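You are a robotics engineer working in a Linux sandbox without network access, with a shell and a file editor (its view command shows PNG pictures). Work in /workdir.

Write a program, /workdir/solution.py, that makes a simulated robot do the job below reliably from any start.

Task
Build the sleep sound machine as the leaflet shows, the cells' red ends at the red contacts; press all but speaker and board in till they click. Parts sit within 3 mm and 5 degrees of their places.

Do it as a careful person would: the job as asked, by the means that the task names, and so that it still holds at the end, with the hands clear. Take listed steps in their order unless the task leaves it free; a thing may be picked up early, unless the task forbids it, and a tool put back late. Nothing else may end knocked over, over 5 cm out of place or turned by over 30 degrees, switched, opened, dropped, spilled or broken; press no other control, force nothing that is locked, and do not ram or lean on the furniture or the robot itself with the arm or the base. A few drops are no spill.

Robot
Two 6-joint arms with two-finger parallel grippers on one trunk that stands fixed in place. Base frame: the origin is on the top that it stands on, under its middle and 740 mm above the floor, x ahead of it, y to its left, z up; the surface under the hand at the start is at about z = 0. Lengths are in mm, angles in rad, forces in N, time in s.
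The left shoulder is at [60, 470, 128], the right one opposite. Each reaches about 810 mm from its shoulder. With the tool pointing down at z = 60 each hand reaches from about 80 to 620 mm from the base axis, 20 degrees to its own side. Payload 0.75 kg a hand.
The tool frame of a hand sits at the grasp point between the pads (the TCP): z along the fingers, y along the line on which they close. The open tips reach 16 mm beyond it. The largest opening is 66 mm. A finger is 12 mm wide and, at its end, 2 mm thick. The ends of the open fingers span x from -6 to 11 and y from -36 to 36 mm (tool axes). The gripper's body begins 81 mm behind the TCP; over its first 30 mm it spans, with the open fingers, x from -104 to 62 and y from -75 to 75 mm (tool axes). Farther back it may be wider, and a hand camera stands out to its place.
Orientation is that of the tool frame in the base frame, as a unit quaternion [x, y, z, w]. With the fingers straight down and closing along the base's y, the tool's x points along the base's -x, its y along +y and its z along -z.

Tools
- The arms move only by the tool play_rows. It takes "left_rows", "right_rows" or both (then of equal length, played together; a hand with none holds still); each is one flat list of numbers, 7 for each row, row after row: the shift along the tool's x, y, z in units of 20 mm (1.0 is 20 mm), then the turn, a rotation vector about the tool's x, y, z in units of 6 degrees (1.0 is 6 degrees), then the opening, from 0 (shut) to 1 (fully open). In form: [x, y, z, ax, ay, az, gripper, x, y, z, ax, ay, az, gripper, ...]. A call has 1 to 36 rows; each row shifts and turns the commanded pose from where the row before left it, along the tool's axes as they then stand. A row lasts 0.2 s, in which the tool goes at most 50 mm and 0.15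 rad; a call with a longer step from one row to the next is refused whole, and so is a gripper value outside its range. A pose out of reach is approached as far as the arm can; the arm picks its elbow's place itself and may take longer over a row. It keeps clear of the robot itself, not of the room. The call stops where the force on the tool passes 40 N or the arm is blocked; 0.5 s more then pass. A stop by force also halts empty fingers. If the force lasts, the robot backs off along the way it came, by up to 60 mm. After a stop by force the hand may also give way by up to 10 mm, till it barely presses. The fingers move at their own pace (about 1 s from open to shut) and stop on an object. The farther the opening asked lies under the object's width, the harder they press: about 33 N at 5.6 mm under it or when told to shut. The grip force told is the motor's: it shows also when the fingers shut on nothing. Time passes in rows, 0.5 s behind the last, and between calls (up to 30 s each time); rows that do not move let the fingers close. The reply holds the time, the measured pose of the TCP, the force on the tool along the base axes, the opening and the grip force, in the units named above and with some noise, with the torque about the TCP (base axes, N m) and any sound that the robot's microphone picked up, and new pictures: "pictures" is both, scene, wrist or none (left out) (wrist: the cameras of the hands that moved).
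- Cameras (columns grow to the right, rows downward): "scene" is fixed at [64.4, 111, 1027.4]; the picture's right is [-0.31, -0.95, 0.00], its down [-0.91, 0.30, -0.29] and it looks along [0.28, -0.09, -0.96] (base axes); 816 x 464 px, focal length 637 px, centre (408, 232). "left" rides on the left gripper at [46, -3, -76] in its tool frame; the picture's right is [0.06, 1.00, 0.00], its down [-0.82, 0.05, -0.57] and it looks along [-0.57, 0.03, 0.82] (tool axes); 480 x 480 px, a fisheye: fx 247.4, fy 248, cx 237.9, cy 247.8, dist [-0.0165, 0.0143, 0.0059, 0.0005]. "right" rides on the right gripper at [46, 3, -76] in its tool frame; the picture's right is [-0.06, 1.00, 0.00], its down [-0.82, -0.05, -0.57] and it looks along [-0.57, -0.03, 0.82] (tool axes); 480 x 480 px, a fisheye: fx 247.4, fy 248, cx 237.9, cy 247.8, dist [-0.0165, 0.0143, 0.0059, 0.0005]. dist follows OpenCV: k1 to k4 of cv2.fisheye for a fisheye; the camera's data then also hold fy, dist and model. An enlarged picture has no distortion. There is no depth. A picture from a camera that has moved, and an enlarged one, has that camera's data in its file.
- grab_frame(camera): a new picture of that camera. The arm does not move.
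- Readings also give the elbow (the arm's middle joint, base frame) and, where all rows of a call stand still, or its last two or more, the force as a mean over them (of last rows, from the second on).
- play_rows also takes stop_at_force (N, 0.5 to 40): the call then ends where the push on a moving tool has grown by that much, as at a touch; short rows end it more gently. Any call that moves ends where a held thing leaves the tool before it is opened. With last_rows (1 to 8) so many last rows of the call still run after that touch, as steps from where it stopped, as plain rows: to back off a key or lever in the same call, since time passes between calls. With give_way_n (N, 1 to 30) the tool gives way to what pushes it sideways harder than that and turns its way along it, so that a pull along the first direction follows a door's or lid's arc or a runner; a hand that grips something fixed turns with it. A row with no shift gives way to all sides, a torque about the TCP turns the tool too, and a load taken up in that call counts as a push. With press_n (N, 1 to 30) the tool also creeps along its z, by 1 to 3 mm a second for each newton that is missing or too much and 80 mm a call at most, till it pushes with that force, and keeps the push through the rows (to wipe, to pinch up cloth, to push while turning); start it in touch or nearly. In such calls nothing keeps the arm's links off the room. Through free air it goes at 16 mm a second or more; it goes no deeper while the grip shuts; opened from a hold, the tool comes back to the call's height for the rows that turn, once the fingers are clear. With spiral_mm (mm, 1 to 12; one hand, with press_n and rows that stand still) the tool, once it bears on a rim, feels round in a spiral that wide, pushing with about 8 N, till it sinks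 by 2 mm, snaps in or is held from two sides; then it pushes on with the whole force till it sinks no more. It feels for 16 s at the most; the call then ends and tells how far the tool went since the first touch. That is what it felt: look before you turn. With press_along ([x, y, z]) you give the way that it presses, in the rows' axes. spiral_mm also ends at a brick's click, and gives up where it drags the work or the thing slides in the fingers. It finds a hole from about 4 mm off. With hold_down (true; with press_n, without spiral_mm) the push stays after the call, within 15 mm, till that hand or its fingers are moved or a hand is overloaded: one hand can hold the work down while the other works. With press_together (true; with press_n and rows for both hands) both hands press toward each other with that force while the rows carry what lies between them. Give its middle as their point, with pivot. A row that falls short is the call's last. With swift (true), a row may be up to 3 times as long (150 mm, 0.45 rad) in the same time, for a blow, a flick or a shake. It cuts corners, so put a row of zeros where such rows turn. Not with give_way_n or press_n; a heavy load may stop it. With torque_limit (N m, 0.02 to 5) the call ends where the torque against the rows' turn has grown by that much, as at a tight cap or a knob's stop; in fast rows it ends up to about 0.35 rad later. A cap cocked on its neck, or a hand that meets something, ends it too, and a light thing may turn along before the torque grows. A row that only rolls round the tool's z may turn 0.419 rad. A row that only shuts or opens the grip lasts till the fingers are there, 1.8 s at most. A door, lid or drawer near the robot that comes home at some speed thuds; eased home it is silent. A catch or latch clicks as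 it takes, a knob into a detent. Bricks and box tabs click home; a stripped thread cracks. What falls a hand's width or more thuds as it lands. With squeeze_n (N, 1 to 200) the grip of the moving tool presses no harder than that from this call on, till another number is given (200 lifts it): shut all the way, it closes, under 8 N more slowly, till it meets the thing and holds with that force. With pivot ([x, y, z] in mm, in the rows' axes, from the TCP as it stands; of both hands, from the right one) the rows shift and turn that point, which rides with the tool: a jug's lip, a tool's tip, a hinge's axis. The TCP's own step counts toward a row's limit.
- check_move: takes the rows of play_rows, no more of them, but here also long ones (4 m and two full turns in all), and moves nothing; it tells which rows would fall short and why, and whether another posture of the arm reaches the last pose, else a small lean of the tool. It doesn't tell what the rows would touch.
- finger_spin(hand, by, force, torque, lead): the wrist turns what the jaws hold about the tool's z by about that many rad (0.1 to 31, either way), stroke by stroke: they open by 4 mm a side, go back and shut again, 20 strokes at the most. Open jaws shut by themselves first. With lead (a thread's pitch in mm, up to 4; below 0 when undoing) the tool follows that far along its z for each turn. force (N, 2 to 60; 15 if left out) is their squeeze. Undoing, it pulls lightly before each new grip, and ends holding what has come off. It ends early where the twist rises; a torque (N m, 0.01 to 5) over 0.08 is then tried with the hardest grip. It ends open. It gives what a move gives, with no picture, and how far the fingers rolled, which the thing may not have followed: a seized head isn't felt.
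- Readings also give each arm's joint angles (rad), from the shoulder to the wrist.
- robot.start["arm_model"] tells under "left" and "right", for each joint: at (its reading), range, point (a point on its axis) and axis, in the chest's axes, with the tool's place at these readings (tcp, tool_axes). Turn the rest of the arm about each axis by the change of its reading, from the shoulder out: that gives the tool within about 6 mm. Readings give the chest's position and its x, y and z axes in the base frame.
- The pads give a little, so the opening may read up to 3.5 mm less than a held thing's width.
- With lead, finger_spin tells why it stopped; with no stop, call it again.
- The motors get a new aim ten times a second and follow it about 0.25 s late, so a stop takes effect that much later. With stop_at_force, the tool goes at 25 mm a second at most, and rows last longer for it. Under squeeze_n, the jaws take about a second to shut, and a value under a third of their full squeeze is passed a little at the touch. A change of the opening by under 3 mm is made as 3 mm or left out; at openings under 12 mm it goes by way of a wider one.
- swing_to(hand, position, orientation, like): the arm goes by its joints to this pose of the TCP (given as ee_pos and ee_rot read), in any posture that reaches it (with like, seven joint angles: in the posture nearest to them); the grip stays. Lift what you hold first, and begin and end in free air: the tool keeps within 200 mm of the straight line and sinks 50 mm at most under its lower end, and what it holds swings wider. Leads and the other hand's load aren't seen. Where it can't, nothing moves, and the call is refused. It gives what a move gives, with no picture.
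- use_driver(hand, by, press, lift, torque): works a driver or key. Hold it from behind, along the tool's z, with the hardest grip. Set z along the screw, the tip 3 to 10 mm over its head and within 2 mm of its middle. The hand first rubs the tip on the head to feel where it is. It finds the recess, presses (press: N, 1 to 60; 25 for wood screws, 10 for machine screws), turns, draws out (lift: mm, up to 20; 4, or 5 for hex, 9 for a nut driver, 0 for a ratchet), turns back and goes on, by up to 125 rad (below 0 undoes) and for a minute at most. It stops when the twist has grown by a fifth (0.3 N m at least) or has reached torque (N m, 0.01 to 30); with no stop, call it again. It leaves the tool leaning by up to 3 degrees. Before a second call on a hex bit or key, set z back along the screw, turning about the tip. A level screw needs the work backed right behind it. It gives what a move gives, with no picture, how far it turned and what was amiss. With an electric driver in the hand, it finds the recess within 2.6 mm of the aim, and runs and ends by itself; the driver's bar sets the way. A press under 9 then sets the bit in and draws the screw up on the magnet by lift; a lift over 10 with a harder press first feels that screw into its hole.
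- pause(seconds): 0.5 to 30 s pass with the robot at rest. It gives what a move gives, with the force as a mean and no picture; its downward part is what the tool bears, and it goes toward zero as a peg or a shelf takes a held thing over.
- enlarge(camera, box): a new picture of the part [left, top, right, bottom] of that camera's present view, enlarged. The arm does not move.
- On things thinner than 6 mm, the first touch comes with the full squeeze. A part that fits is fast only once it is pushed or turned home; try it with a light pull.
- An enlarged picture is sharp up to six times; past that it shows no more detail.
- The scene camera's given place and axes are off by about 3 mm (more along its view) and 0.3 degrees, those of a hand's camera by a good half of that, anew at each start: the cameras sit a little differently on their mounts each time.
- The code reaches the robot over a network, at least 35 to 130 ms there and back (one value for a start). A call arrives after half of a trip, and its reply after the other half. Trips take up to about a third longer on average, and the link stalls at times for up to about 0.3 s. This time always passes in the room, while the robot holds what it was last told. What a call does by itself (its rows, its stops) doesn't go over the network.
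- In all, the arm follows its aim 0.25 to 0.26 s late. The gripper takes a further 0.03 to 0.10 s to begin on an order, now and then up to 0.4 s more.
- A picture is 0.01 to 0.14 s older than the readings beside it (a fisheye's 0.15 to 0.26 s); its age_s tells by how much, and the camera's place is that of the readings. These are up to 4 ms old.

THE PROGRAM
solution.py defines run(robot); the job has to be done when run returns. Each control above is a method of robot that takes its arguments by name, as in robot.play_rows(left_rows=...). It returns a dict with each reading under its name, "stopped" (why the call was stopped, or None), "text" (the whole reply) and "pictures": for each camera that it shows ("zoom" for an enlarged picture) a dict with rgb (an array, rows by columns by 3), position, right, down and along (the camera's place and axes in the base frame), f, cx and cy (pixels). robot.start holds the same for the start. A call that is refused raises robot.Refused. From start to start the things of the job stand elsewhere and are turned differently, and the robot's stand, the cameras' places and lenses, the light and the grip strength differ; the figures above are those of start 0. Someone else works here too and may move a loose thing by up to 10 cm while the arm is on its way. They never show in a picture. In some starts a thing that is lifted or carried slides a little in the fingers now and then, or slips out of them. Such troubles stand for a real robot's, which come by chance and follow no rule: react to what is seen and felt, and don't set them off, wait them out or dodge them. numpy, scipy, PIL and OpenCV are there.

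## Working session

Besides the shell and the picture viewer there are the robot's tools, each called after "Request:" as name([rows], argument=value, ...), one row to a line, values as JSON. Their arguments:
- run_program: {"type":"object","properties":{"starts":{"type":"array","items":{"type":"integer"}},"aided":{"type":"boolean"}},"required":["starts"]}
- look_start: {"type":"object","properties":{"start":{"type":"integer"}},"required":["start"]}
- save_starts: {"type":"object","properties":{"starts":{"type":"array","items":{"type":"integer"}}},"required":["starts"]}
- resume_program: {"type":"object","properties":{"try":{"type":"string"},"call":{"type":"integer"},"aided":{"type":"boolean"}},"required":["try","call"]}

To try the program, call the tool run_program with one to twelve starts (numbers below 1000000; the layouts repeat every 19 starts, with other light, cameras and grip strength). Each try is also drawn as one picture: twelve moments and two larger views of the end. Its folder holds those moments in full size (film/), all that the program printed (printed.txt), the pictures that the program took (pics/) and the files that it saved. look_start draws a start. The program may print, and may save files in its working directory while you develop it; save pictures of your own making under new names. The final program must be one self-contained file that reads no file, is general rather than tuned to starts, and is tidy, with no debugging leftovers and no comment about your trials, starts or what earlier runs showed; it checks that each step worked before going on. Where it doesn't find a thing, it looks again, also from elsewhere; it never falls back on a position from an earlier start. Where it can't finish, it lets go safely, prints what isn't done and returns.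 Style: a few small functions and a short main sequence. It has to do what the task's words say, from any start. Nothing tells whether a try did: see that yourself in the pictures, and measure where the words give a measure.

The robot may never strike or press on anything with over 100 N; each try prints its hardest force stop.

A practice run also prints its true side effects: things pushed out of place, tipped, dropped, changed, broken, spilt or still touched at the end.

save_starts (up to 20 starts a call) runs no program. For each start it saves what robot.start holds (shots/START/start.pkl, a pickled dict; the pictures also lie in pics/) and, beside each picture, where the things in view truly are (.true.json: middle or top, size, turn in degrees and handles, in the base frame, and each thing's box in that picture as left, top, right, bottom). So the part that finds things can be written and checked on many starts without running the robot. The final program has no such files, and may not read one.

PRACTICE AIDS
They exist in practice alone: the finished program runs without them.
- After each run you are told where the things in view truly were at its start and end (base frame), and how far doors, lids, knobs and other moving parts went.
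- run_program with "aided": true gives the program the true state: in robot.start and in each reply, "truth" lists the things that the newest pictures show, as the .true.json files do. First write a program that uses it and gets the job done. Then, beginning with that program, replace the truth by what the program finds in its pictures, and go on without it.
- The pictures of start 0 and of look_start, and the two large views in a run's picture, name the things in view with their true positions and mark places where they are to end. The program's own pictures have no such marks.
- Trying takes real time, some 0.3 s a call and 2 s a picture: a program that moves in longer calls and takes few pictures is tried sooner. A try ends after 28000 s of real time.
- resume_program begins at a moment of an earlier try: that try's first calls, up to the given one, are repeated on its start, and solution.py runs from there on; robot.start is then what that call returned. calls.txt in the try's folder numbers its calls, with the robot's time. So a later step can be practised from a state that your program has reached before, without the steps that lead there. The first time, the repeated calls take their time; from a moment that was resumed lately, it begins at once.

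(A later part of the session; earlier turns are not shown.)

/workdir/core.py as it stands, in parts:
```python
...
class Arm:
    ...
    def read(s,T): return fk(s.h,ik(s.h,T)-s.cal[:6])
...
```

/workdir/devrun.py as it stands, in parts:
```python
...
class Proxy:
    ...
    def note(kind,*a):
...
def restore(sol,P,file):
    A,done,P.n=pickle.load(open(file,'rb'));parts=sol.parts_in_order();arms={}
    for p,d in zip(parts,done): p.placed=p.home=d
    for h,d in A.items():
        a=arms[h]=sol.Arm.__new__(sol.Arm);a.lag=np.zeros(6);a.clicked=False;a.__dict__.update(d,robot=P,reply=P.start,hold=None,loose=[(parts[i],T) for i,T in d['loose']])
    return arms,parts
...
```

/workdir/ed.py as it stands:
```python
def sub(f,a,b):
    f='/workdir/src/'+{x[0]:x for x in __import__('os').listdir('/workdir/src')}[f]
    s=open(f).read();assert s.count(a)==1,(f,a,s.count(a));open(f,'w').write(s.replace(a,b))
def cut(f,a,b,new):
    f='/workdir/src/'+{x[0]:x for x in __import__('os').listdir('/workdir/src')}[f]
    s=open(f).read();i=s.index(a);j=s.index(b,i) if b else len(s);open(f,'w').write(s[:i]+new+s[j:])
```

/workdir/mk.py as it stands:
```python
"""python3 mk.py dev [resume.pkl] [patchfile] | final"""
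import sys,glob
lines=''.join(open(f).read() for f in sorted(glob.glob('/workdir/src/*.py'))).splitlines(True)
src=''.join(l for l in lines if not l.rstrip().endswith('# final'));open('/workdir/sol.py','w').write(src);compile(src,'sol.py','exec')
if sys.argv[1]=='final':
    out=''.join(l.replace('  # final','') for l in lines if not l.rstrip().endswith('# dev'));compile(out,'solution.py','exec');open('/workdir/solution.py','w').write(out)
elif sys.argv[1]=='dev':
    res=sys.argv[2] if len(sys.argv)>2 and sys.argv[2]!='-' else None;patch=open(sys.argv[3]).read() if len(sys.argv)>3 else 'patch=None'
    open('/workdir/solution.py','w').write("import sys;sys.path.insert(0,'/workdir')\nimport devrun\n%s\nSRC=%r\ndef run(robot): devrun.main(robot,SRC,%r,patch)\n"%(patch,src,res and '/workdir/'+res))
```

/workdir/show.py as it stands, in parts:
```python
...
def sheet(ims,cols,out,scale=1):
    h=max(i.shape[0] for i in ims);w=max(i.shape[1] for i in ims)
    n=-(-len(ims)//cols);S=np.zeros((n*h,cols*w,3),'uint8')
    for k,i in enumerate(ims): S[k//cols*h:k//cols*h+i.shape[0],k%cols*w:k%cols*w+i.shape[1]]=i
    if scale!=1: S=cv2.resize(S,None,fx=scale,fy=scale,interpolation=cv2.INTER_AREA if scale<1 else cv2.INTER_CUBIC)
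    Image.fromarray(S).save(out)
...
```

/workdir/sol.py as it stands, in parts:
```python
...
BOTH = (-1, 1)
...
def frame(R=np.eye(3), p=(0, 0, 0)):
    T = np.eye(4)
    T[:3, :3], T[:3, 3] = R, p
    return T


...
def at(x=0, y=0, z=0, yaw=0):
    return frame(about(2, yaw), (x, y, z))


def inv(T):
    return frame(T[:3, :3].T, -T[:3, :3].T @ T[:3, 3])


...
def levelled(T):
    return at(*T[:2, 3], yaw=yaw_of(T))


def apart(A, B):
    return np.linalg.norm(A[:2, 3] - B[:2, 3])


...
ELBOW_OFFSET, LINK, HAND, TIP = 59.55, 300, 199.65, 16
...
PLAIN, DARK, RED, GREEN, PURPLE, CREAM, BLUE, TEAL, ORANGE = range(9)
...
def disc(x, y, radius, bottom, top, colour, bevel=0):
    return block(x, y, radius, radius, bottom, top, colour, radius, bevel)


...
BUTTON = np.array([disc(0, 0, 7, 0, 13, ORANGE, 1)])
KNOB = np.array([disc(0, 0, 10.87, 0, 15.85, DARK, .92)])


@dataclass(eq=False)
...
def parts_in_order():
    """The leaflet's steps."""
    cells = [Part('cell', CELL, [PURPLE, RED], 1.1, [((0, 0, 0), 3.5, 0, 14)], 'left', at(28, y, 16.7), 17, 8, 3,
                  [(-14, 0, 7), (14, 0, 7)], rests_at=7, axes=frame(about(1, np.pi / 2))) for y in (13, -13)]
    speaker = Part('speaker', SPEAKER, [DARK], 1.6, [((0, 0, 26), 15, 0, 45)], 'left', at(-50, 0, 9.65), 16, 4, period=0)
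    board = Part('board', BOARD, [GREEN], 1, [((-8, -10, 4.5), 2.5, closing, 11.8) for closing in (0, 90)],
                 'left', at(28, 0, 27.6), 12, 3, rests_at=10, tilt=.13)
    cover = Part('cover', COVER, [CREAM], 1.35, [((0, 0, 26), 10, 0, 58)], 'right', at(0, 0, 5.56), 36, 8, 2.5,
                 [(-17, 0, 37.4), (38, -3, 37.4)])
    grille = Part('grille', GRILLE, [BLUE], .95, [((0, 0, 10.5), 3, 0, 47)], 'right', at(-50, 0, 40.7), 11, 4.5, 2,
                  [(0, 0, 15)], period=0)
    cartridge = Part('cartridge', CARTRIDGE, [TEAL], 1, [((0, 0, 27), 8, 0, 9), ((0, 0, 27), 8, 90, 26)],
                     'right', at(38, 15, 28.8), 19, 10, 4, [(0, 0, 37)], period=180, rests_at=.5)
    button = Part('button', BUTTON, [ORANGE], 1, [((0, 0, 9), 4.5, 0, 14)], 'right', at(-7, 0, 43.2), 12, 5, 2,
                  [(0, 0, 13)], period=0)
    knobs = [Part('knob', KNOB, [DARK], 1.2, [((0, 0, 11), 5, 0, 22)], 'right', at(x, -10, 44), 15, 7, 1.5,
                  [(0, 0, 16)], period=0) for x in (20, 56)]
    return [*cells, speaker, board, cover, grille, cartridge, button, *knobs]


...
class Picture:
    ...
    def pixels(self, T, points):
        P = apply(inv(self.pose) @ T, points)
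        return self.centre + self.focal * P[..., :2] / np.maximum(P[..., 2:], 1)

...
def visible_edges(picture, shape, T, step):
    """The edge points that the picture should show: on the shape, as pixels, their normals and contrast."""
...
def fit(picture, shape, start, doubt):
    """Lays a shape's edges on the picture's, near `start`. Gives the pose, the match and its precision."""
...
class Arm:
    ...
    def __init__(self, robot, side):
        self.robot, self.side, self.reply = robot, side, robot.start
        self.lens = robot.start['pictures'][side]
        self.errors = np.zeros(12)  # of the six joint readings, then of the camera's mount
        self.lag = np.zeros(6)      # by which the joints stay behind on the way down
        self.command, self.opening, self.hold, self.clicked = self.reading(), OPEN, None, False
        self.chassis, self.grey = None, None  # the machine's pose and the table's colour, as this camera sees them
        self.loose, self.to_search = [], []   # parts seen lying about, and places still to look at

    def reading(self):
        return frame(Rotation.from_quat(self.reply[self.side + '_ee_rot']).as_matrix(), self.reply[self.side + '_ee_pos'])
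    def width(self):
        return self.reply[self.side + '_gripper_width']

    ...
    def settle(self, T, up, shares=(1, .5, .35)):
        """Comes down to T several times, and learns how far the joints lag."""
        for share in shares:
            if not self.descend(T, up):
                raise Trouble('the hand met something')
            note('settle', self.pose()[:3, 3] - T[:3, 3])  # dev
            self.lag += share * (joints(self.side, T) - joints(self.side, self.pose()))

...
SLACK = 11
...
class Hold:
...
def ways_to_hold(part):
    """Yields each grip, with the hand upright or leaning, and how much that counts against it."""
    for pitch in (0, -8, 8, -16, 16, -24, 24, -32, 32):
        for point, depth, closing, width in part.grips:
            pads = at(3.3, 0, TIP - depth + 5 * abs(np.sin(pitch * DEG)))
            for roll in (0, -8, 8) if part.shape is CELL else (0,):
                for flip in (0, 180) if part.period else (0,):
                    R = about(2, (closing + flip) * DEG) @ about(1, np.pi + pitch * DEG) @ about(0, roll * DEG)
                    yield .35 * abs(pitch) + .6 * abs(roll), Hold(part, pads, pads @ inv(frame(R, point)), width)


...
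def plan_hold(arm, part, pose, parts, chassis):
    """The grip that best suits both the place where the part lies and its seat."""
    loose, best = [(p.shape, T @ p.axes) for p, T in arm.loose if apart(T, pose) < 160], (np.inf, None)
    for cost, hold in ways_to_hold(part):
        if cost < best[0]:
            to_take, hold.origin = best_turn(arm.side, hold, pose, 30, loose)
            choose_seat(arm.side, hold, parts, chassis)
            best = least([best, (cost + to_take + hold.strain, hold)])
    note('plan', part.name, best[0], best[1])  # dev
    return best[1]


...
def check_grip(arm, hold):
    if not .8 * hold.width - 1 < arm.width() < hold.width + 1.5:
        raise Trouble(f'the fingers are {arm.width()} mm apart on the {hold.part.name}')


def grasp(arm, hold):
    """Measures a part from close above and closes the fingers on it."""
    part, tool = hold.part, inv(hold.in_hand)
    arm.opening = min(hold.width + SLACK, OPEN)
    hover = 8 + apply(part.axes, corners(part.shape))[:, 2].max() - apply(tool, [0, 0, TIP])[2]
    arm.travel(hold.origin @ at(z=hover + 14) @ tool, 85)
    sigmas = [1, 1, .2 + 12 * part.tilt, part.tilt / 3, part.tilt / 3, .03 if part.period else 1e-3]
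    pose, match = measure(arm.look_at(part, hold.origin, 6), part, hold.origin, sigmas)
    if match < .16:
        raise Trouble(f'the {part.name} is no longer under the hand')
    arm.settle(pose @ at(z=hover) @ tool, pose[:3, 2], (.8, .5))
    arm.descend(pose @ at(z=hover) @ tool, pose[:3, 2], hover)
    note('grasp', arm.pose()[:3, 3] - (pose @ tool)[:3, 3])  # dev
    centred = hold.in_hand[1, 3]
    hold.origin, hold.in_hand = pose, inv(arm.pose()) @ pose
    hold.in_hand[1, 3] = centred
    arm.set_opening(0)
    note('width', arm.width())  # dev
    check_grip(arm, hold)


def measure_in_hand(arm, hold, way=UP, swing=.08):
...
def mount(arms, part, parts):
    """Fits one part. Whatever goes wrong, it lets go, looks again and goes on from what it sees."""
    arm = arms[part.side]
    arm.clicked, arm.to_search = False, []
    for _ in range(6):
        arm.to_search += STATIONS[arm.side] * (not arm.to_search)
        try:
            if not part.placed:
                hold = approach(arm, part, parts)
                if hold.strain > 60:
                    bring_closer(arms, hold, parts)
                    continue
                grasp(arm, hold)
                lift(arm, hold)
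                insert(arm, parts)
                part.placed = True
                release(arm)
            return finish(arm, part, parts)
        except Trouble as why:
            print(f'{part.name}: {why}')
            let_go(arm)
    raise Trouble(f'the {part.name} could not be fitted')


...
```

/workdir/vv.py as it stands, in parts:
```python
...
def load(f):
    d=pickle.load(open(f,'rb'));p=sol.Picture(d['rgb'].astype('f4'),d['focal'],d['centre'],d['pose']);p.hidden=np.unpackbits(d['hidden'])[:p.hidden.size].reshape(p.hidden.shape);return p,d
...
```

```bash
cd /workdir; cat > t9.py <<'E'
import glob,pickle,numpy as np,cv2,sol
from vv import load
from show import bright,sheet
C=[]
for f in glob.glob('runs/037_start4[2-9]/dev/03*.pkl'):
    d=pickle.load(open(f,'rb'))
    for name,S,T0,T,m,pose in d['fits'][-1:]:
        if name=='knob' and m>.5 and T[2,3]<8:
            v=pose[:3,3]-T[:3,3];C.append((np.degrees(np.arctan2(np.hypot(*v[:2]),v[2])),d['focal']/np.linalg.norm(v),f,T,m))
C=[c for c in C if c[1]>3.5];C.sort(key=lambda c:-c[0]);ims=[]
for a,ppm,f,T,m in C[:2]+C[len(C)//2:len(C)//2+1]:
    p,d=load(f);u=p.pixels(T,[0,0,8]);k=400/(45*ppm);M=np.array([[k,0,200-k*u[0]],[0,k,200-k*u[1]]])
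    im=cv2.warpAffine(np.clip(255*(p.rgb/255)**.5,0,255).astype('uint8'),M,(400,400),flags=cv2.INTER_CUBIC)
    for q in sol.visible_edges(p,sol.KNOB,T,2)[1]: cv2.circle(im,tuple((M@[*q,1]).astype(int).tolist()),1,(255,255,0),-1)
    print(a,ppm,f,m);ims.append(im)
sheet(ims,3,'pics/v.png')
E
python3 t9.py
```

```text
31.646643014120286 5.671497210288556 runs/037_start48/dev/0355.pkl 0.7385470191534331
25.069444122424823 5.693828378938714 runs/037_start48/dev/0350.pkl 0.6589661411887906
9.724087040742328 5.5720003592671725 runs/037_start47/dev/0367.pkl 0.8131560106060776
```

View /workdir/pics/v.png

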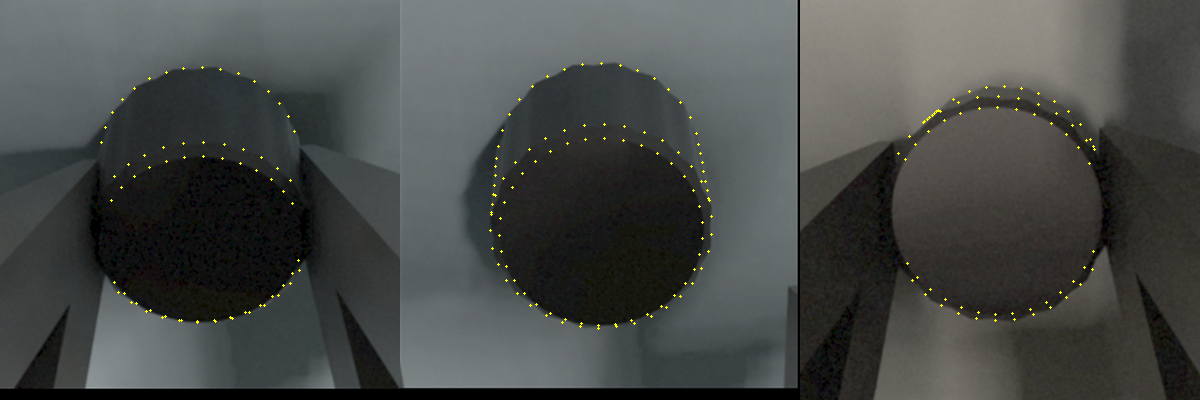

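```bash
cd /workdir; python3 - <<'E'
import glob,re,collections,numpy as np
R=collections.defaultdict(list)
for f in glob.glob('runs/03[0-9]*/log.txt'):
    for name,w,x in re.findall(r'plan (\w+) [^\n]* w ([\d.]+)\n  fit[^\n]*\n(?:   settle[^\n]*\n)+   grasp[^\n]*\n   width ([\d.]+)',open(f).read()): R[name,w].append(float(x))
for k,v in R.items(): v=np.sort(v);print(k,len(v),v[:3],np.median(v),v[-8:])
E
cat > p.py <<'E'
from ed import *
sub('b',"KNOB = np.array([disc(0, 0, 10.87, 0, 15.85, DARK, .92)])\n","KNOB = np.array([disc(0, 0, 10.87, 0, 15.85, DARK, .92)])\nSNAG = np.array([disc(0, 0, 9, 0, 12, PLAIN)])  # what a finger may have caught on: a piece of a tray's rim\n")
sub('b',"[((0, 0, 11), 5, 0, 22)], 'right', at(x, -10, 44), 15, 7, 1.5,\n                  [(0, 0, 16)]","[((0, 0, z), 4, 0, 21.7) for z in (10, 13)], 'right', at(x, -10, 44),\n                  15, 7, 1.5, [(0, 0, 16)]")
sub('b',"[((0, 0, 10.5), 3, 0, 47)]","[((0, 0, 10), 4.5, 0, 47)]")
sub('d',"""        self.loose, self.to_search = [], []   # parts seen lying about, and places still to look at
""","""        self.loose, self.to_search = [], []   # parts seen lying about, and places still to look at
        self.snags = []                       # where the fingers have caught on something
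""")
sub('e',"yield .35 * abs(pitch) + .6 * abs(roll), Hold(part, pads, pads @ inv(frame(R, point)), width)","cost = .35 * abs(pitch) + .6 * abs(roll) + 5 * (point[2] - part.grips[0][0][2])\n                    yield cost, Hold(part, pads, pads @ inv(frame(R, point)), width)")
sub('e',"""    loose, best = [(p.shape, T @ p.axes) for p, T in arm.loose if apart(T, pose) < 160], (np.inf, None)
""","""    near = [(p.shape, T @ p.axes) for p, T in arm.loose if apart(T, pose) < 160] + [(SNAG, T) for T in arm.snags]
    best = (np.inf, None)
""")
sub('e',"pose, 30, loose)","pose, 30, near)")
sub('e',"< hold.width + 1.5:","< hold.width + .7:")
sub('e',"""    note('width', arm.width())  # dev
""","""    note('width', arm.width())  # dev
    if arm.width() >= hold.width + .7:
        arm.snags += [levelled(arm.pose() @ at(3.3, y * (hold.width + SLACK) / 2, TIP)) for y in BOTH]
""")
sub('e',"arm.clicked, arm.to_search = False, []","arm.clicked, arm.to_search, arm.snags = False, [], []")
E
python3 p.py; sed -i 's/a.clicked=False;/a.clicked=False;a.snags=[];/' devrun.py; python3 mk.py dev runs/037_start41/state9.pkl
```

```text
('cell', '14') 61 [ 0.  12.5 12.5] 12.8 [12.9 12.9 12.9 13.  13.  13.  13.  13. ]
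('speaker', '45') 32 [42.4 42.7 42.9] 43.3 [43.5 43.5 43.5 43.6 43.6 43.6 43.6 43.6]
('board', '11.8') 29 [10.7 10.7 10.8] 10.8 [10.9 10.9 10.9 10.9 10.9 10.9 11.  11.1]
('cover', '58') 33 [56.9 56.9 56.9] 57.0 [57.  57.  57.1 57.1 57.1 57.1 57.1 57.1]
('grille', '47') 28 [ 0. 45. 45.] 45.2 [45.4 45.4 45.4 45.5 45.5 45.6 45.6 45.6]
('cartridge', '9') 14 [7.7 7.7 7.7] 7.8 [7.8 7.8 7.8 7.8 7.8 7.9 7.9 8. ]
('button', '14') 27 [12.5 12.5 12.6] 12.7 [12.8 12.8 12.8 12.8 12.9 12.9 12.9 12.9]
('knob', '22') 59 [20.4 20.4 20.4] 20.7 [21.  21.1 23.7 24.3 24.9 25.2 25.5 25.8]
('chassis', '58') 7 [50.4 57.2 57.4] 57.4 [50.4 57.2 57.4 57.4 57.4 57.4 57.4]
('cartridge', '26') 13 [24.7 24.8 24.8] 24.8 [24.8 24.8 24.8 24.8 24.8 24.8 24.8 25. ]
```

Request:
resume_program(try="037_start41", call=357, aided=true)

```text
start 41: the program ran to its end; ended at 844 s after 31 calls; force stops 0; side effects: none; picture: runs/040_start41/film.png
truly, at the start (base frame, mm): sound machine chassis middle [288.0, 6.0, 17.0], turned -46.0 degrees; small speaker middle [224.0, 241.0, 19.0], turned -94.0 degrees; circuit board middle [347.0, 197.0, 24.0], turned -38.0 degrees; lithium cell middle [209.0, 348.0, 11.0], turned -94.0 degrees; lithium cell middle [254.0, 345.0, 11.0], turned 86.0 degrees; sound machine cover middle [324.0, -234.0, 25.0], turned -104.0 degrees; speaker grille middle [237.0, -156.0, 12.0], turned -104.0 degrees; sound cartridge middle [246.0, -276.0, 23.0], turned -104.0 degrees; power button middle [252.0, -221.0, 11.0], turned -104.0 degrees; control knob middle [205.0, -205.0, 12.0], turned -104.0 degrees; control knob middle [163.0, -251.0, 12.0], turned -121.0 degrees; leaflet middle [533.0, 27.0, 133.0], turned -87.0 degrees; cover tray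 middle [268.0, -220.0, 6.0], turned -104.0 degrees; cell tray middle [275.0, 290.0, 7.0], turned -94.0 degrees
truly, at the end (base frame, mm): sound machine chassis middle [286.0, 4.0, 17.0], turned -46.0 degrees; small speaker middle [251.0, 40.0, 25.0], turned -94.0 degrees; circuit board middle [306.0, -16.0, 41.0], turned -46.0 degrees; lithium cell middle [315.0, -7.0, 17.0], turned -46.0 degrees; lithium cell middle [296.0, -25.0, 17.0], turned -46.0 degrees; sound machine cover middle [286.0, 4.0, 27.0], turned -46.0 degrees; speaker grille middle [251.0, 40.0, 49.0], turned 44.0 degrees; sound cartridge middle [324.0, -13.0, 48.0], turned 135.0 degrees; power button middle [281.0, 9.0, 51.0], turned -42.0 degrees; control knob middle [293.0, -18.0, 52.0], turned -105.0 degrees; control knob middle [318.0, -43.0, 52.0], turned -105.0 degrees; cell tray middle [275.0, 290.0, 7.0], turned -94.0 degrees; cover tray middle [266.0, -222.0, 6.0], turned -104.0 degrees
```

```bash
cd /workdir; python3 s2.py 040 | cut -c1-500; grep "held\|width\|plan" runs/040*/log.txt
```

```text
## 040_start41 END t 844 calls 388 BUILT
  plan knob 2.8 axis [-0.14  0.   -0.99] w 21.7
  plan knob 2.8 axis [-0.14  0.   -0.99] w 21.7
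   width 20.7
  held [ 0.4  -0.15 -0.6   0.2  -0.01  0.05] 0.48
  held [ 0.03  0.02 -0.06 -0.09 -0.12  0.04] 0.63
  held [ 0.08 -0.03 -0.1   0.13  0.28  0.17] 0.69
  held [ 0.3   0.51  0.34 -1.69 -0.72 -0.38] 0.41
```

```bash
cd /workdir; python3 mk.py dev
```

```text
(no output)
```

Request:
run_program(starts=[3,53,54,55,56,57,58,59,60,64,68,71], aided=true)

```text
start 3: the program ran to its end; ended at 900 s after 393 calls; force stops 0; side effects: none; picture: runs/041_start3/film.png
truly, at the start (base frame, mm): sound machine chassis middle [288.0, 6.0, 17.0], turned -46.0 degrees; small speaker middle [224.0, 241.0, 19.0], turned -94.0 degrees; circuit board middle [347.0, 197.0, 24.0], turned -38.0 degrees; lithium cell middle [209.0, 348.0, 11.0], turned -94.0 degrees; lithium cell middle [254.0, 345.0, 11.0], turned 86.0 degrees; sound machine cover middle [324.0, -234.0, 25.0], turned -104.0 degrees; speaker grille middle [237.0, -156.0, 12.0], turned -104.0 degrees; sound cartridge middle [246.0, -276.0, 23.0], turned -104.0 degrees; power button middle [252.0, -221.0, 11.0], turned -104.0 degrees; control knob middle [205.0, -205.0, 12.0], turned -104.0 degrees; control knob middle [163.0, -251.0, 12.0], turned -121.0 degrees; cover tray middle [268.0, -220.0, 6.0], turned -104.0 degrees; leaflet middle [533.0, 27.0, 133.0], turned -87.0 degrees; cell tray middle [275.0, 290.0, 7.0], turned -94.0 degrees
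truly, at the end (base frame, mm): sound machine chassis middle [287.0, 5.0, 17.0], turned -46.0 degrees; small speaker middle [252.0, 41.0, 25.0], turned -94.0 degrees; circuit board middle [307.0, -15.0, 41.0], turned -46.0 degrees; lithium cell middle [316.0, -6.0, 17.0], turned -46.0 degrees; lithium cell middle [297.0, -24.0, 17.0], turned -46.0 degrees; sound machine cover middle [287.0, 5.0, 27.0], turned -46.0 degrees; speaker grille middle [252.0, 41.0, 49.0], turned 45.0 degrees; sound cartridge middle [325.0, -12.0, 48.0], turned 135.0 degrees; power button middle [282.0, 11.0, 51.0], turned -43.0 degrees; control knob middle [294.0, -16.0, 52.0], turned -105.0 degrees; control knob middle [319.0, -42.0, 52.0], turned 164.0 degrees; cell tray middle [275.0, 290.0, 7.0], turned -94.0 degrees; cover tray middle [266.0, -223.0, 6.0], turned -104.0 degrees

start 53: the program ran to its end; ended at 921 s after 427 calls; force stops 0; side effects: none; picture: runs/041_start53/film.png
truly, at the start (base frame, mm): sound machine chassis middle [245.0, 51.0, 17.0], turned 3.0 degrees; small speaker middle [222.0, 249.0, 19.0], turned -84.0 degrees; circuit board middle [344.0, 248.0, 22.0], turned -70.0 degrees; lithium cell middle [189.0, 352.0, 11.0], turned -84.0 degrees; lithium cell middle [234.0, 356.0, 11.0], turned 96.0 degrees; sound machine cover middle [337.0, -196.0, 25.0], turned -90.0 degrees; speaker grille middle [233.0, -142.0, 12.0], turned -90.0 degrees; sound cartridge middle [271.0, -256.0, 23.0], turned -90.0 degrees; power button middle [264.0, -202.0, 11.0], turned -90.0 degrees; control knob middle [214.0, -197.0, 12.0], turned -90.0 degrees; control knob middle [84.0, -256.0, 8.0], turned -31.0 degrees; cover tray middle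 [279.0, -196.0, 6.0], turned -90.0 degrees; leaflet middle [547.0, 94.0, 133.0], turned -88.0 degrees; cell tray middle [264.0, 306.0, 7.0], turned -84.0 degrees
truly, at the end (base frame, mm): sound machine chassis middle [243.0, 51.0, 17.0], turned 4.0 degrees; small speaker middle [193.0, 47.0, 25.0], turned -94.0 degrees; circuit board middle [271.0, 52.0, 41.0], turned 4.0 degrees; lithium cell middle [272.0, 40.0, 17.0], turned 4.0 degrees; lithium cell middle [270.0, 66.0, 17.0], turned 3.0 degrees; sound machine cover middle [243.0, 51.0, 27.0], turned 4.0 degrees; speaker grille middle [193.0, 47.0, 49.0], turned 36.0 degrees; sound cartridge middle [279.0, 68.0, 48.0], turned -176.0 degrees; power button middle [236.0, 50.0, 51.0], turned 66.0 degrees; control knob middle [264.0, 42.0, 52.0], turned -72.0 degrees; control knob middle [299.0, 44.0, 52.0], turned -177.0 degrees; cell tray middle [264.0, 306.0, 7.0], turned -84.0 degrees; cover tray middle [276.0, -198.0, 6.0], turned -90.0 degrees; leaflet middle [547.0, 94.0, 133.0], turned -88.0 degrees

start 54: the program ran to its end; ended at 897 s after 395 calls; force stops 0; side effects: none; picture: runs/041_start54/film.png
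truly, at the start (base frame, mm): sound machine chassis middle [329.0, -18.0, 17.0], turned -25.0 degrees; small speaker middle [287.0, 175.0, 19.0], turned -88.0 degrees; circuit board middle [359.0, 188.0, 23.0], turned 103.0 degrees; lithium cell middle [261.0, 279.0, 11.0], turned -88.0 degrees; lithium cell middle [306.0, 280.0, 11.0], turned 92.0 degrees; sound machine cover middle [386.0, -241.0, 25.0], turned -88.0 degrees; speaker grille middle [281.0, -189.0, 12.0], turned -88.0 degrees; sound cartridge middle [322.0, -303.0, 23.0], turned -88.0 degrees; power button middle [313.0, -248.0, 11.0], turned -88.0 degrees; control knob middle [263.0, -245.0, 12.0], turned -88.0 degrees; control knob middle [61.0, -309.0, 8.0], turned -109.0 degrees; cover tray middle [328.0, -243.0, 6.0], turned -88.0 degrees; cell tray middle [333.0, 228.0, 7.0], turned -88.0 degrees; leaflet middle [586.0, -87.0, 133.0], turned -95.0 degrees
truly, at the end (base frame, mm): sound machine chassis middle [328.0, -21.0, 17.0], turned -26.0 degrees; small speaker middle [283.0, 1.0, 25.0], turned -114.0 degrees; circuit board middle [353.0, -34.0, 41.0], turned -26.0 degrees; lithium cell middle [348.0, -45.0, 17.0], turned -25.0 degrees; lithium cell middle [359.0, -22.0, 17.0], turned -26.0 degrees; sound machine cover middle [328.0, -21.0, 27.0], turned -26.0 degrees; speaker grille middle [283.0, 1.0, 49.0], turned -85.0 degrees; sound cartridge middle [368.0, -25.0, 48.0], turned -26.0 degrees; power button middle [322.0, -18.0, 51.0], turned -131.0 degrees; control knob middle [341.0, -39.0, 52.0], turned -57.0 degrees; control knob middle [374.0, -55.0, 52.0], turned 59.0 degrees; cover tray middle [324.0, -245.0, 6.0], turned -89.0 degrees; cell tray middle [333.0, 228.0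, 7.0], turned -88.0 degrees; leaflet middle [586.0, -87.0, 133.0], turned -95.0 degrees

start 55: the program ran to its end; ended at 904 s after 401 calls; force stops 0; side effects: none; picture: runs/041_start55/film.png
truly, at the start (base frame, mm): sound machine chassis middle [276.0, 13.0, 17.0], turned -160.0 degrees; small speaker middle [224.0, 254.0, 19.0], turned -97.0 degrees; circuit board middle [288.0, 175.0, 23.0], turned 74.0 degrees; lithium cell middle [216.0, 361.0, 11.0], turned -97.0 degrees; lithium cell middle [261.0, 355.0, 11.0], turned 83.0 degrees; sound machine cover middle [328.0, -215.0, 25.0], turned -90.0 degrees; speaker grille middle [225.0, -160.0, 12.0], turned -90.0 degrees; sound cartridge middle [262.0, -275.0, 23.0], turned -90.0 degrees; power button middle [255.0, -220.0, 11.0], turned -90.0 degrees; control knob middle [205.0, -215.0, 12.0], turned -90.0 degrees; control knob middle [179.0, -254.0, 12.0], turned -56.0 degrees; leaflet middle [528.0, -74.0, 133.0], turned -93.0 degrees; cover tray middle [270.0, -215.0, 6.0], turned -90.0 degrees; cell tray middle [279.0, 299.0, 7.0], turned -97.0 degrees
truly, at the end (base frame, mm): sound machine chassis middle [332.0, -30.0, 17.0], turned -166.0 degrees; small speaker middle [380.0, -19.0, 25.0], turned 51.0 degrees; circuit board middle [305.0, -37.0, 41.0], turned -166.0 degrees; lithium cell middle [301.0, -25.0, 17.0], turned -166.0 degrees; lithium cell middle [308.0, -50.0, 17.0], turned -166.0 degrees; sound machine cover middle [332.0, -30.0, 27.0], turned -166.0 degrees; speaker grille middle [380.0, -18.0, 49.0], turned 44.0 degrees; sound cartridge middle [298.0, -54.0, 48.0], turned 14.0 degrees; power button middle [339.0, -29.0, 51.0], turned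 -90.0 degrees; control knob middle [310.0, -26.0, 52.0], turned -107.0 degrees; control knob middle [275.0, -34.0, 52.0], turned -27.0 degrees; cell tray middle [278.0, 300.0, 7.0], turned -97.0 degrees; cover tray middle [267.0, -218.0, 6.0], turned -91.0 degrees; leaflet middle [528.0, -74.0, 133.0], turned -93.0 degrees

start 56: the program ran to its end; ended at 859 s after 400 calls; force stops 0; side effects: none; picture: runs/041_start56/film.png
truly, at the start (base frame, mm): sound machine chassis middle [299.0, 7.0, 17.0], turned -44.0 degrees; small speaker middle [228.0, 220.0, 19.0], turned -86.0 degrees; circuit board middle [362.0, 176.0, 25.0], turned 160.0 degrees; lithium cell middle [198.0, 323.0, 11.0], turned -86.0 degrees; lithium cell middle [243.0, 327.0, 11.0], turned 94.0 degrees; sound machine cover middle [333.0, -198.0, 25.0], turned -89.0 degrees; speaker grille middle [229.0, -144.0, 12.0], turned -89.0 degrees; sound cartridge middle [268.0, -259.0, 23.0], turned -89.0 degrees; power button middle [260.0, -204.0, 11.0], turned -89.0 degrees; control knob middle [210.0, -199.0, 12.0], turned -89.0 degrees; control knob middle [107.0, -328.0, 8.0], turned 82.0 degrees; cover tray middle [275.0, -199.0, 6.0], turned -89.0 degrees; leaflet middle [542.0, 3.0, 133.0], turned -92.0 degrees; cell tray middle [272.0, 275.0, 7.0], turned -86.0 degrees
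truly, at the end (base frame, mm): sound machine chassis middle [298.0, 7.0, 17.0], turned -46.0 degrees; small speaker middle [263.0, 43.0, 25.0], turned -87.0 degrees; circuit board middle [317.0, -13.0, 41.0], turned -46.0 degrees; lithium cell middle [327.0, -4.0, 17.0], turned -46.0 degrees; lithium cell middle [308.0, -22.0, 17.0], turned -46.0 degrees; sound machine cover middle [298.0, 7.0, 27.0], turned -45.0 degrees; speaker grille middle [263.0, 42.0, 49.0], turned 61.0 degrees; sound cartridge middle [335.0, -10.0, 48.0], turned -45.0 degrees; power button middle [293.0, 12.0, 51.0], turned -15.0 degrees; control knob middle [304.0, -15.0, 52.0], turned -91.0 degrees; control knob middle [330.0, -40.0, 52.0], turned -69.0 degrees; cell tray middle [272.0, 275.0, 7.0], turned -86.0 degrees; cover tray middle [272.0, -202.0, 6.0], turned -90.0 degrees

start 57: the program ran to its end; ended at 946 s after 404 calls; force stops 0; side effects: none; picture: runs/041_start57/film.png
truly, at the start (base frame, mm): sound machine chassis middle [357.0, 25.0, 17.0], turned 17.0 degrees; small speaker middle [273.0, 222.0, 19.0], turned -89.0 degrees; circuit board middle [371.0, 354.0, 25.0], turned 169.0 degrees; lithium cell middle [248.0, 327.0, 11.0], turned -89.0 degrees; lithium cell middle [293.0, 328.0, 11.0], turned 91.0 degrees; sound machine cover middle [389.0, -260.0, 25.0], turned -96.0 degrees; speaker grille middle [292.0, -195.0, 12.0], turned -96.0 degrees; sound cartridge middle [318.0, -313.0, 23.0], turned -96.0 degrees; power button middle [316.0, -258.0, 11.0], turned -96.0 degrees; control knob middle [267.0, -248.0, 12.0], turned -96.0 degrees; control knob middle [166.0, -340.0, 8.0], turned -150.0 degrees; cover tray middle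 [332.0, -254.0, 6.0], turned -96.0 degrees; cell tray middle [319.0, 276.0, 7.0], turned -89.0 degrees; leaflet middle [584.0, 38.0, 133.0], turned -95.0 degrees
truly, at the end (base frame, mm): sound machine chassis middle [355.0, 26.0, 17.0], turned 18.0 degrees; small speaker middle [307.0, 11.0, 25.0], turned -101.0 degrees; circuit board middle [381.0, 35.0, 41.0], turned 18.0 degrees; lithium cell middle [385.0, 23.0, 17.0], turned 18.0 degrees; lithium cell middle [377.0, 47.0, 17.0], turned 18.0 degrees; sound machine cover middle [355.0, 26.0, 27.0], turned 19.0 degrees; speaker grille middle [307.0, 10.0, 49.0], turned 73.0 degrees; sound cartridge middle [386.0, 52.0, 48.0], turned 19.0 degrees; power button middle [348.0, 24.0, 51.0], turned 72.0 degrees; control knob middle [377.0, 23.0, 52.0], turned 133.0 degrees; control knob middle [411.0, 34.0, 52.0], turned 19.0 degrees; cell tray middle [319.0, 276.0, 7.0], turned -89.0 degrees; cover tray middle [330.0, -257.0, 6.0], turned -96.0 degrees

start 58: the program ran to its end; ended at 857 s after 392 calls; force stops 0; side effects: none; picture: runs/041_start58/film.png
truly, at the start (base frame, mm): sound machine chassis middle [230.0, 22.0, 17.0], turned 168.0 degrees; small speaker middle [222.0, 233.0, 19.0], turned -90.0 degrees; circuit board middle [350.0, 190.0, 25.0], turned 140.0 degrees; lithium cell middle [200.0, 338.0, 11.0], turned -90.0 degrees; lithium cell middle [245.0, 338.0, 11.0], turned 90.0 degrees; sound machine cover middle [334.0, -208.0, 25.0], turned -86.0 degrees; speaker grille middle [228.0, -160.0, 12.0], turned -86.0 degrees; sound cartridge middle [272.0, -272.0, 23.0], turned -86.0 degrees; power button middle [262.0, -218.0, 11.0], turned -86.0 degrees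; control knob middle [212.0, -216.0, 12.0], turned -86.0 degrees; control knob middle [-6.0, -233.0, 8.0], turned -46.0 degrees; leaflet middle [526.0, 63.0, 133.0], turned -92.0 degrees; cover tray middle [276.0, -212.0, 6.0], turned -86.0 degrees; cell tray middle [270.0, 285.0, 7.0], turned -90.0 degrees
truly, at the end (base frame, mm): sound machine chassis middle [230.0, 25.0, 17.0], turned 167.0 degrees; small speaker middle [279.0, 14.0, 25.0], turned -89.0 degrees; circuit board middle [203.0, 30.0, 41.0], turned 167.0 degrees; lithium cell middle [200.0, 18.0, 17.0], turned 167.0 degrees; lithium cell middle [206.0, 43.0, 17.0], turned 166.0 degrees; sound machine cover middle [230.0, 25.0, 27.0], turned 167.0 degrees; speaker grille middle [279.0, 13.0, 49.0], turned 35.0 degrees; sound cartridge middle [190.0, 18.0, 48.0], turned -13.0 degrees; power button middle [237.0, 22.0, 51.0], turned -107.0 degrees; control knob middle [213.0, 38.0, 52.0], turned 50.0 degrees; control knob middle [178.0, 46.0, 52.0], turned 167.0 degrees; cell tray middle [270.0, 285.0, 7.0], turned -90.0 degrees; cover tray middle [274.0, -215.0, 6.0], turned -87.0 degrees; leaflet middle [526.0, 63.0, 133.0], turned -92.0 degrees

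start 59: the program ran to its end; ended at 851 s after 392 calls; force stops 0; side effects: none; picture: runs/041_start59/film.png
truly, at the start (base frame, mm): sound machine chassis middle [258.0, -24.0, 17.0], turned -89.0 degrees; small speaker middle [189.0, 190.0, 19.0], turned -88.0 degrees; circuit board middle [158.0, 345.0, 25.0], turned 170.0 degrees; lithium cell middle [163.0, 293.0, 11.0], turned -88.0 degrees; lithium cell middle [208.0, 296.0, 11.0], turned 92.0 degrees; sound machine cover middle [278.0, -265.0, 25.0], turned -90.0 degrees; speaker grille middle [175.0, -210.0, 12.0], turned -90.0 degrees; sound cartridge middle [212.0, -325.0, 23.0], turned -90.0 degrees; power button middle [205.0, -270.0, 11.0], turned -90.0 degrees; control knob middle [155.0, -265.0, 12.0], turned -90.0 degrees; control knob middle [70.0, -295.0, 8.0], turned 86.0 degrees; leaflet middle [501.0, -41.0, 133.0], turned -90.0 degrees; cover tray middle [220.0, -265.0, 6.0], turned -90.0 degrees; cell tray middle [235.0, 244.0, 7.0], turned -88.0 degrees
truly, at the end (base frame, mm): sound machine chassis middle [258.0, -22.0, 17.0], turned -89.0 degrees; small speaker middle [256.0, 28.0, 25.0], turned -86.0 degrees; circuit board middle [258.0, -50.0, 41.0], turned -88.0 degrees; lithium cell middle [245.0, -51.0, 17.0], turned -88.0 degrees; lithium cell middle [271.0, -50.0, 17.0], turned -89.0 degrees; sound machine cover middle [258.0, -22.0, 27.0], turned -88.0 degrees; speaker grille middle [256.0, 28.0, 49.0], turned 137.0 degrees; sound cartridge middle [274.0, -60.0, 48.0], turned -88.0 degrees; power button middle [257.0, -15.0, 51.0], turned -89.0 degrees; control knob middle [248.0, -43.0, 52.0], turned -43.0 degrees; control knob middle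 [249.0, -79.0, 52.0], turned 57.0 degrees; cell tray middle [235.0, 244.0, 7.0], turned -88.0 degrees; cover tray middle [219.0, -265.0, 6.0], turned -90.0 degrees; leaflet middle [501.0, -41.0, 133.0], turned -90.0 degrees

start 60: the program ran to its end; ended at 911 s after 402 calls; force stops 0; side effects: none; picture: runs/041_start60/film.png
truly, at the start (base frame, mm): sound machine chassis middle [288.0, 6.0, 17.0], turned -46.0 degrees; small speaker middle [224.0, 241.0, 19.0], turned -94.0 degrees; circuit board middle [347.0, 197.0, 24.0], turned -38.0 degrees; lithium cell middle [209.0, 348.0, 11.0], turned -94.0 degrees; lithium cell middle [254.0, 345.0, 11.0], turned 86.0 degrees; sound machine cover middle [324.0, -234.0, 25.0], turned -104.0 degrees; speaker grille middle [237.0, -156.0, 12.0], turned -104.0 degrees; sound cartridge middle [246.0, -276.0, 23.0], turned -104.0 degrees; power button middle [252.0, -221.0, 11.0], turned -104.0 degrees; control knob middle [205.0, -205.0, 12.0], turned -104.0 degrees; control knob middle [163.0, -251.0, 12.0], turned -121.0 degrees; cover tray middle [268.0, -220.0, 6.0], turned -104.0 degrees; leaflet middle [533.0, 27.0, 133.0], turned -87.0 degrees; cell tray middle [275.0, 290.0, 7.0], turned -94.0 degrees
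truly, at the end (base frame, mm): sound machine chassis middle [289.0, 5.0, 17.0], turned -47.0 degrees; small speaker middle [255.0, 42.0, 25.0], turned -95.0 degrees; circuit board middle [307.0, -15.0, 41.0], turned -47.0 degrees; lithium cell middle [317.0, -6.0, 17.0], turned -47.0 degrees; lithium cell middle [298.0, -24.0, 17.0], turned -47.0 degrees; sound machine cover middle [289.0, 5.0, 27.0], turned -47.0 degrees; speaker grille middle [254.0, 42.0, 49.0], turned 131.0 degrees; sound cartridge middle [325.0, -12.0, 48.0], turned 134.0 degrees; power button middle [283.0, 10.0, 51.0], turned -46.0 degrees; control knob middle [294.0, -16.0, 52.0], turned -106.0 degrees; control knob middle [319.0, -43.0, 52.0], turned 176.0 degrees; cell tray middle [275.0, 290.0, 7.0], turned -94.0 degrees; cover tray middle [267.0, -223.0, 6.0], turned -104.0 degrees

start 64: the program ran to its end; ended at 868 s after 402 calls; force stops 0; side effects: none; picture: runs/041_start64/film.png
truly, at the start (base frame, mm): sound machine chassis middle [280.0, 16.0, 17.0], turned -142.0 degrees; small speaker middle [238.0, 232.0, 19.0], turned -88.0 degrees; circuit board middle [348.0, 391.0, 25.0], turned -180.0 degrees; lithium cell middle [213.0, 336.0, 11.0], turned -88.0 degrees; lithium cell middle [258.0, 337.0, 11.0], turned 92.0 degrees; sound machine cover middle [335.0, -210.0, 25.0], turned -91.0 degrees; speaker grille middle [233.0, -153.0, 12.0], turned -91.0 degrees; sound cartridge middle [269.0, -269.0, 23.0], turned -91.0 degrees; power button middle [262.0, -214.0, 11.0], turned -91.0 degrees; control knob middle [212.0, -208.0, 12.0], turned -91.0 degrees; control knob middle [124.0, -276.0, 8.0], turned 79.0 degrees; cover tray middle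 [277.0, -209.0, 6.0], turned -91.0 degrees; leaflet middle [556.0, 78.0, 133.0], turned -90.0 degrees; cell tray middle [284.0, 285.0, 7.0], turned -88.0 degrees
truly, at the end (base frame, mm): sound machine chassis middle [278.0, 18.0, 17.0], turned -143.0 degrees; small speaker middle [318.0, 47.0, 25.0], turned -82.0 degrees; circuit board middle [256.0, 1.0, 41.0], turned -143.0 degrees; lithium cell middle [264.0, -10.0, 17.0], turned -144.0 degrees; lithium cell middle [248.0, 11.0, 17.0], turned -143.0 degrees; sound machine cover middle [278.0, 18.0, 27.0], turned -143.0 degrees; speaker grille middle [318.0, 48.0, 49.0], turned 67.0 degrees; sound cartridge middle [257.0, -18.0, 48.0], turned -143.0 degrees; power button middle [284.0, 22.0, 51.0], turned 66.0 degrees; control knob middle [257.0, 13.0, 52.0], turned -84.0 degrees; control knob middle [228.0, -8.0, 52.0], turned 131.0 degrees; cell tray middle [284.0, 285.0, 7.0], turned -88.0 degrees; cover tray middle [274.0, -213.0, 6.0], turned -92.0 degrees; leaflet middle [556.0, 78.0, 133.0], turned -90.0 degrees

start 68: the program ran to its end; ended at 826 s after 372 calls; force stops 0; side effects: none; picture: runs/041_start68/film.png
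truly, at the start (base frame, mm): sound machine chassis middle [289.0, -12.0, 17.0], turned 22.0 degrees; small speaker middle [288.0, 216.0, 19.0], turned -88.0 degrees; circuit board middle [302.0, 393.0, 21.0], turned -178.0 degrees; lithium cell middle [261.0, 320.0, 11.0], turned -88.0 degrees; lithium cell middle [306.0, 322.0, 11.0], turned 92.0 degrees; sound machine cover middle [381.0, -235.0, 25.0], turned -100.0 degrees; speaker grille middle [290.0, -163.0, 12.0], turned -100.0 degrees; sound cartridge middle [306.0, -282.0, 23.0], turned -100.0 degrees; power button middle [309.0, -227.0, 11.0], turned -100.0 degrees; control knob middle [260.0, -213.0, 12.0], turned -100.0 degrees; control knob middle [214.0, -297.0, 12.0], turned 132.0 degrees; cover tray middle [324.0, -225.0, 6.0], turned -100.0 degrees; leaflet middle [576.0, -47.0, 133.0], turned -92.0 degrees; cell tray middle [334.0, 270.0, 7.0], turned -88.0 degrees
truly, at the end (base frame, mm): sound machine chassis middle [289.0, -12.0, 17.0], turned 22.0 degrees; small speaker middle [243.0, -31.0, 25.0], turned -111.0 degrees; circuit board middle [315.0, -2.0, 41.0], turned 22.0 degrees; lithium cell middle [320.0, -14.0, 17.0], turned 22.0 degrees; lithium cell middle [310.0, 10.0, 17.0], turned 22.0 degrees; sound machine cover middle [289.0, -12.0, 27.0], turned 22.0 degrees; speaker grille middle [243.0, -31.0, 49.0], turned -93.0 degrees; sound cartridge middle [319.0, 15.0, 48.0], turned 22.0 degrees; power button middle [283.0, -15.0, 51.0], turned -93.0 degrees; control knob middle [311.0, -15.0, 52.0], turned -109.0 degrees; control knob middle [345.0, -1.0, 52.0], turned -116.0 degrees; cell tray middle [333.0, 270.0, 7.0], turned -88.0 degrees; cover tray middle [320.0, -228.0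, 6.0], turned -101.0 degrees

start 71: the program ran to its end; ended at 971 s after 405 calls; force stops 0; side effects: none; picture: runs/041_start71/film.png
truly, at the start (base frame, mm): sound machine chassis middle [333.0, 17.0, 17.0], turned -91.0 degrees; small speaker middle [290.0, 240.0, 19.0], turned -83.0 degrees; circuit board middle [396.0, 290.0, 26.0], turned -168.0 degrees; lithium cell middle [255.0, 341.0, 11.0], turned -83.0 degrees; lithium cell middle [299.0, 347.0, 11.0], turned 97.0 degrees; sound machine cover middle [380.0, -233.0, 25.0], turned -97.0 degrees; speaker grille middle [284.0, -166.0, 12.0], turned -97.0 degrees; sound cartridge middle [307.0, -285.0, 23.0], turned -97.0 degrees; power button middle [307.0, -229.0, 11.0], turned -97.0 degrees; control knob middle [258.0, -219.0, 12.0], turned -97.0 degrees; control knob middle [222.0, -300.0, 12.0], turned 64.0 degrees; cover tray middle [322.0, -226.0, 6.0], turned -97.0 degrees; cell tray middle [331.0, 297.0, 7.0], turned -83.0 degrees; leaflet middle [585.0, 24.0, 133.0], turned -87.0 degrees
truly, at the end (base frame, mm): sound machine chassis middle [390.0, -3.0, 17.0], turned -95.0 degrees; small speaker middle [394.0, 47.0, 25.0], turned 152.0 degrees; circuit board middle [387.0, -32.0, 41.0], turned -95.0 degrees; lithium cell middle [374.0, -30.0, 17.0], turned -95.0 degrees; lithium cell middle [400.0, -32.0, 17.0], turned -95.0 degrees; sound machine cover middle [390.0, -3.0, 27.0], turned -95.0 degrees; speaker grille middle [394.0, 47.0, 49.0], turned 50.0 degrees; sound cartridge middle [401.0, -43.0, 48.0], turned 85.0 degrees; power button middle [390.0, 3.0, 51.0], turned 63.0 degrees; control knob middle [378.0, -23.0, 52.0], turned 34.0 degrees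; control knob middle [374.0, -59.0, 52.0], turned -165.0 degrees; cell tray middle [331.0, 297.0, 7.0], turned -83.0 degrees; cover tray middle [319.0, -228.0, 6.0], turned -97.0 degrees
```

```bash
cd /workdir; python3 s2.py 041 | cut -c1-600
```

```text
## 041_start3 END t 900 calls 393 BUILT
  9 c350 !!knob: the fingers are 24.3 mm apart on the knob
## 041_start53 END t 920 calls 427 BUILT
  3 c165 !!board: the fingers are 4.8 mm apart on the board
  4 c212 held[-0.0 -0.1 3.0 -0 -0 -0]0.73 held[0.6 0.0 4.4 0 -0 -0]0.83
  5 c250 SNAPf@28
## 041_start54 END t 897 calls 395 BUILT
  0 c38 held[1.5 -0.1 -2.6 -0 3 0]0.57 S[0.9 -0.3 -1.7 t1 m0.38]
  5 c226 !!grille: the grille is no longer under the hand
## 041_start55 END t 904 calls 401 BUILT
## 041_start56 END t 859 calls 400 BUILT
  2 c138 held[-0.3 -0.5 -2.8 -1 0 0]1.21
  9 c347 SNAPf@28
## 041_start57 END t 946 calls 404 BUILT
  0 c38 S[0.4 -0.3 -1.0 t2 m0.34] S[0.5 -0.4 -1.1 t3 m0.35]
  3 c165 (-0.4,-2.7|6.0) (0.3,-0.1|-0.4)
## 041_start58 END t 856 calls 392 BUILT
  7 c285 !!button: the fingers are 0.0 mm apart on the butt
## 041_start59 END t 851 calls 392 BUILT
  3 c170 held[-0.6 -0.3 0.1 7 -1 -1]0.88
  4 c196 held[0.6 -0.1 2.6 -0 0 -0]0.78
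## 041_start60 END t 911 calls 402 BUILT
  5 c226 !!grille: the fingers are 0.0 mm apart on the gril
  8 c330 S[-0.1 0.2 -0.5 t0 m0.33]
  9 c358 !!knob: the fingers are 24.2 mm apart on the knob
## 041_start64 END t 868 calls 402 BUILT
## 041_start68 END t 826 calls 372 BUILT
  0 c38 S[-1.0 0.8 2.1 t2 m0.32] S[-0.2 0.8 -0.1 t0 m0.29]
  4 c190 [220] heard: pop
  9 c343 held[-4.0 -0.0 -1.1 0 -4 1]0.68
## 041_start71 END t 971 calls 405 BUILT
  6 c284 S[0.0 0.1 -0.5 t0 m0.35]
```

```bash
cd /workdir; sed -n '/===== 4/,/===== 5/p' runs/041_start68/log.txt | tail -24 | cut -c1-200; sed -n '215,224p' runs/041_start68/calls.txt; grep -ho "heard: .*" runs/*/log.txt | sort | uniq -c
```

```text
  fit 210 cover 0.78 [ 0.32 -0.33 -0.21 -0.56 -0.26  0.1 ]
  fit 210 cover 0.79 [ 0.03 -0.02 -0.02 -0.04  0.    0.  ]
  held [-0.2  -0.08  0.22  0.56 -0.26 -0.1 ] 0.78
   settle [ 1.92 -0.64  0.55]
   settle [-0.36 -0.13 -0.48]
   settle [-0.58 -0.34 -0.21]
  fit 214 cover 0.72 [-0.32  0.27  0.21  0.45  0.21 -0.01]
  fit 214 cover 0.72 [-0.01  0.03  0.    0.05  0.    0.  ]
  held [ 0.22  0.06 -0.21 -0.45  0.21  0.01] 0.72
  push 0 [-0.22 -0.16  2.75  0.04 -0.02  0.04] F [0.2 0.5 6.4] 57.0
  push 4 [-0.41 -0.2   2.47  0.07  0.09  0.15] F [0.7 1.2 7.5] 57.0
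  push 8 [-0.41 -0.21  2.27  0.07  0.09  0.15] F [ 1.1  3.  12.4] 57.0
   [218] heard: snap
  push 12 [-0.4  -0.71  1.47 -0.04  0.12  0.03] F [ 0.  -1.7 14.1] 57.0
  push 1 [-0.36 -0.62  1.47 -0.04  0.12  0.03] F [-2.5 -5.6  5.5] 57.0
   [220] heard: pop
   [221] heard: snap
  fit 224 chassis 0.80 [-0.59 -1.44  0.32 -0.29  0.14  0.11]
  fit 224 chassis 0.80 [ 0.   -0.    0.32 -0.29  0.14 -0.  ]
  fit 224 chassis 0.80 [-0.   -0.    0.32 -0.29  0.14  0.  ]
  fit 224 cover 0.89 [-0.08 -0.47  0.23 -0.71  0.2   0.04]
SEATED cover [-0.08 -0.47  0.23 -0.71  0.2   0.04] 0.89
TRUTH [('chassis', [290.0, -11.0, 17.0], 22.0, 0, [0.0, 34.0]), ('e cover', [290.0, -11.0, 27.0], 22.0, 0, [6.0, 47.0])]
===== 5 call 224 t 522
215 511.0 s play_rows
216 512.0 s play_rows
217 513.0 s play_rows
218 514.0 s play_rows
219 515.5 s play_rows
220 516.3 s play_rows
221 519.5 s play_rows
222 521.7 s play_rows
223 522.5 s play_rows
224 522.6 s enlarge
      1 heard: pop
    349 heard: snap
      1 heard: thud
```

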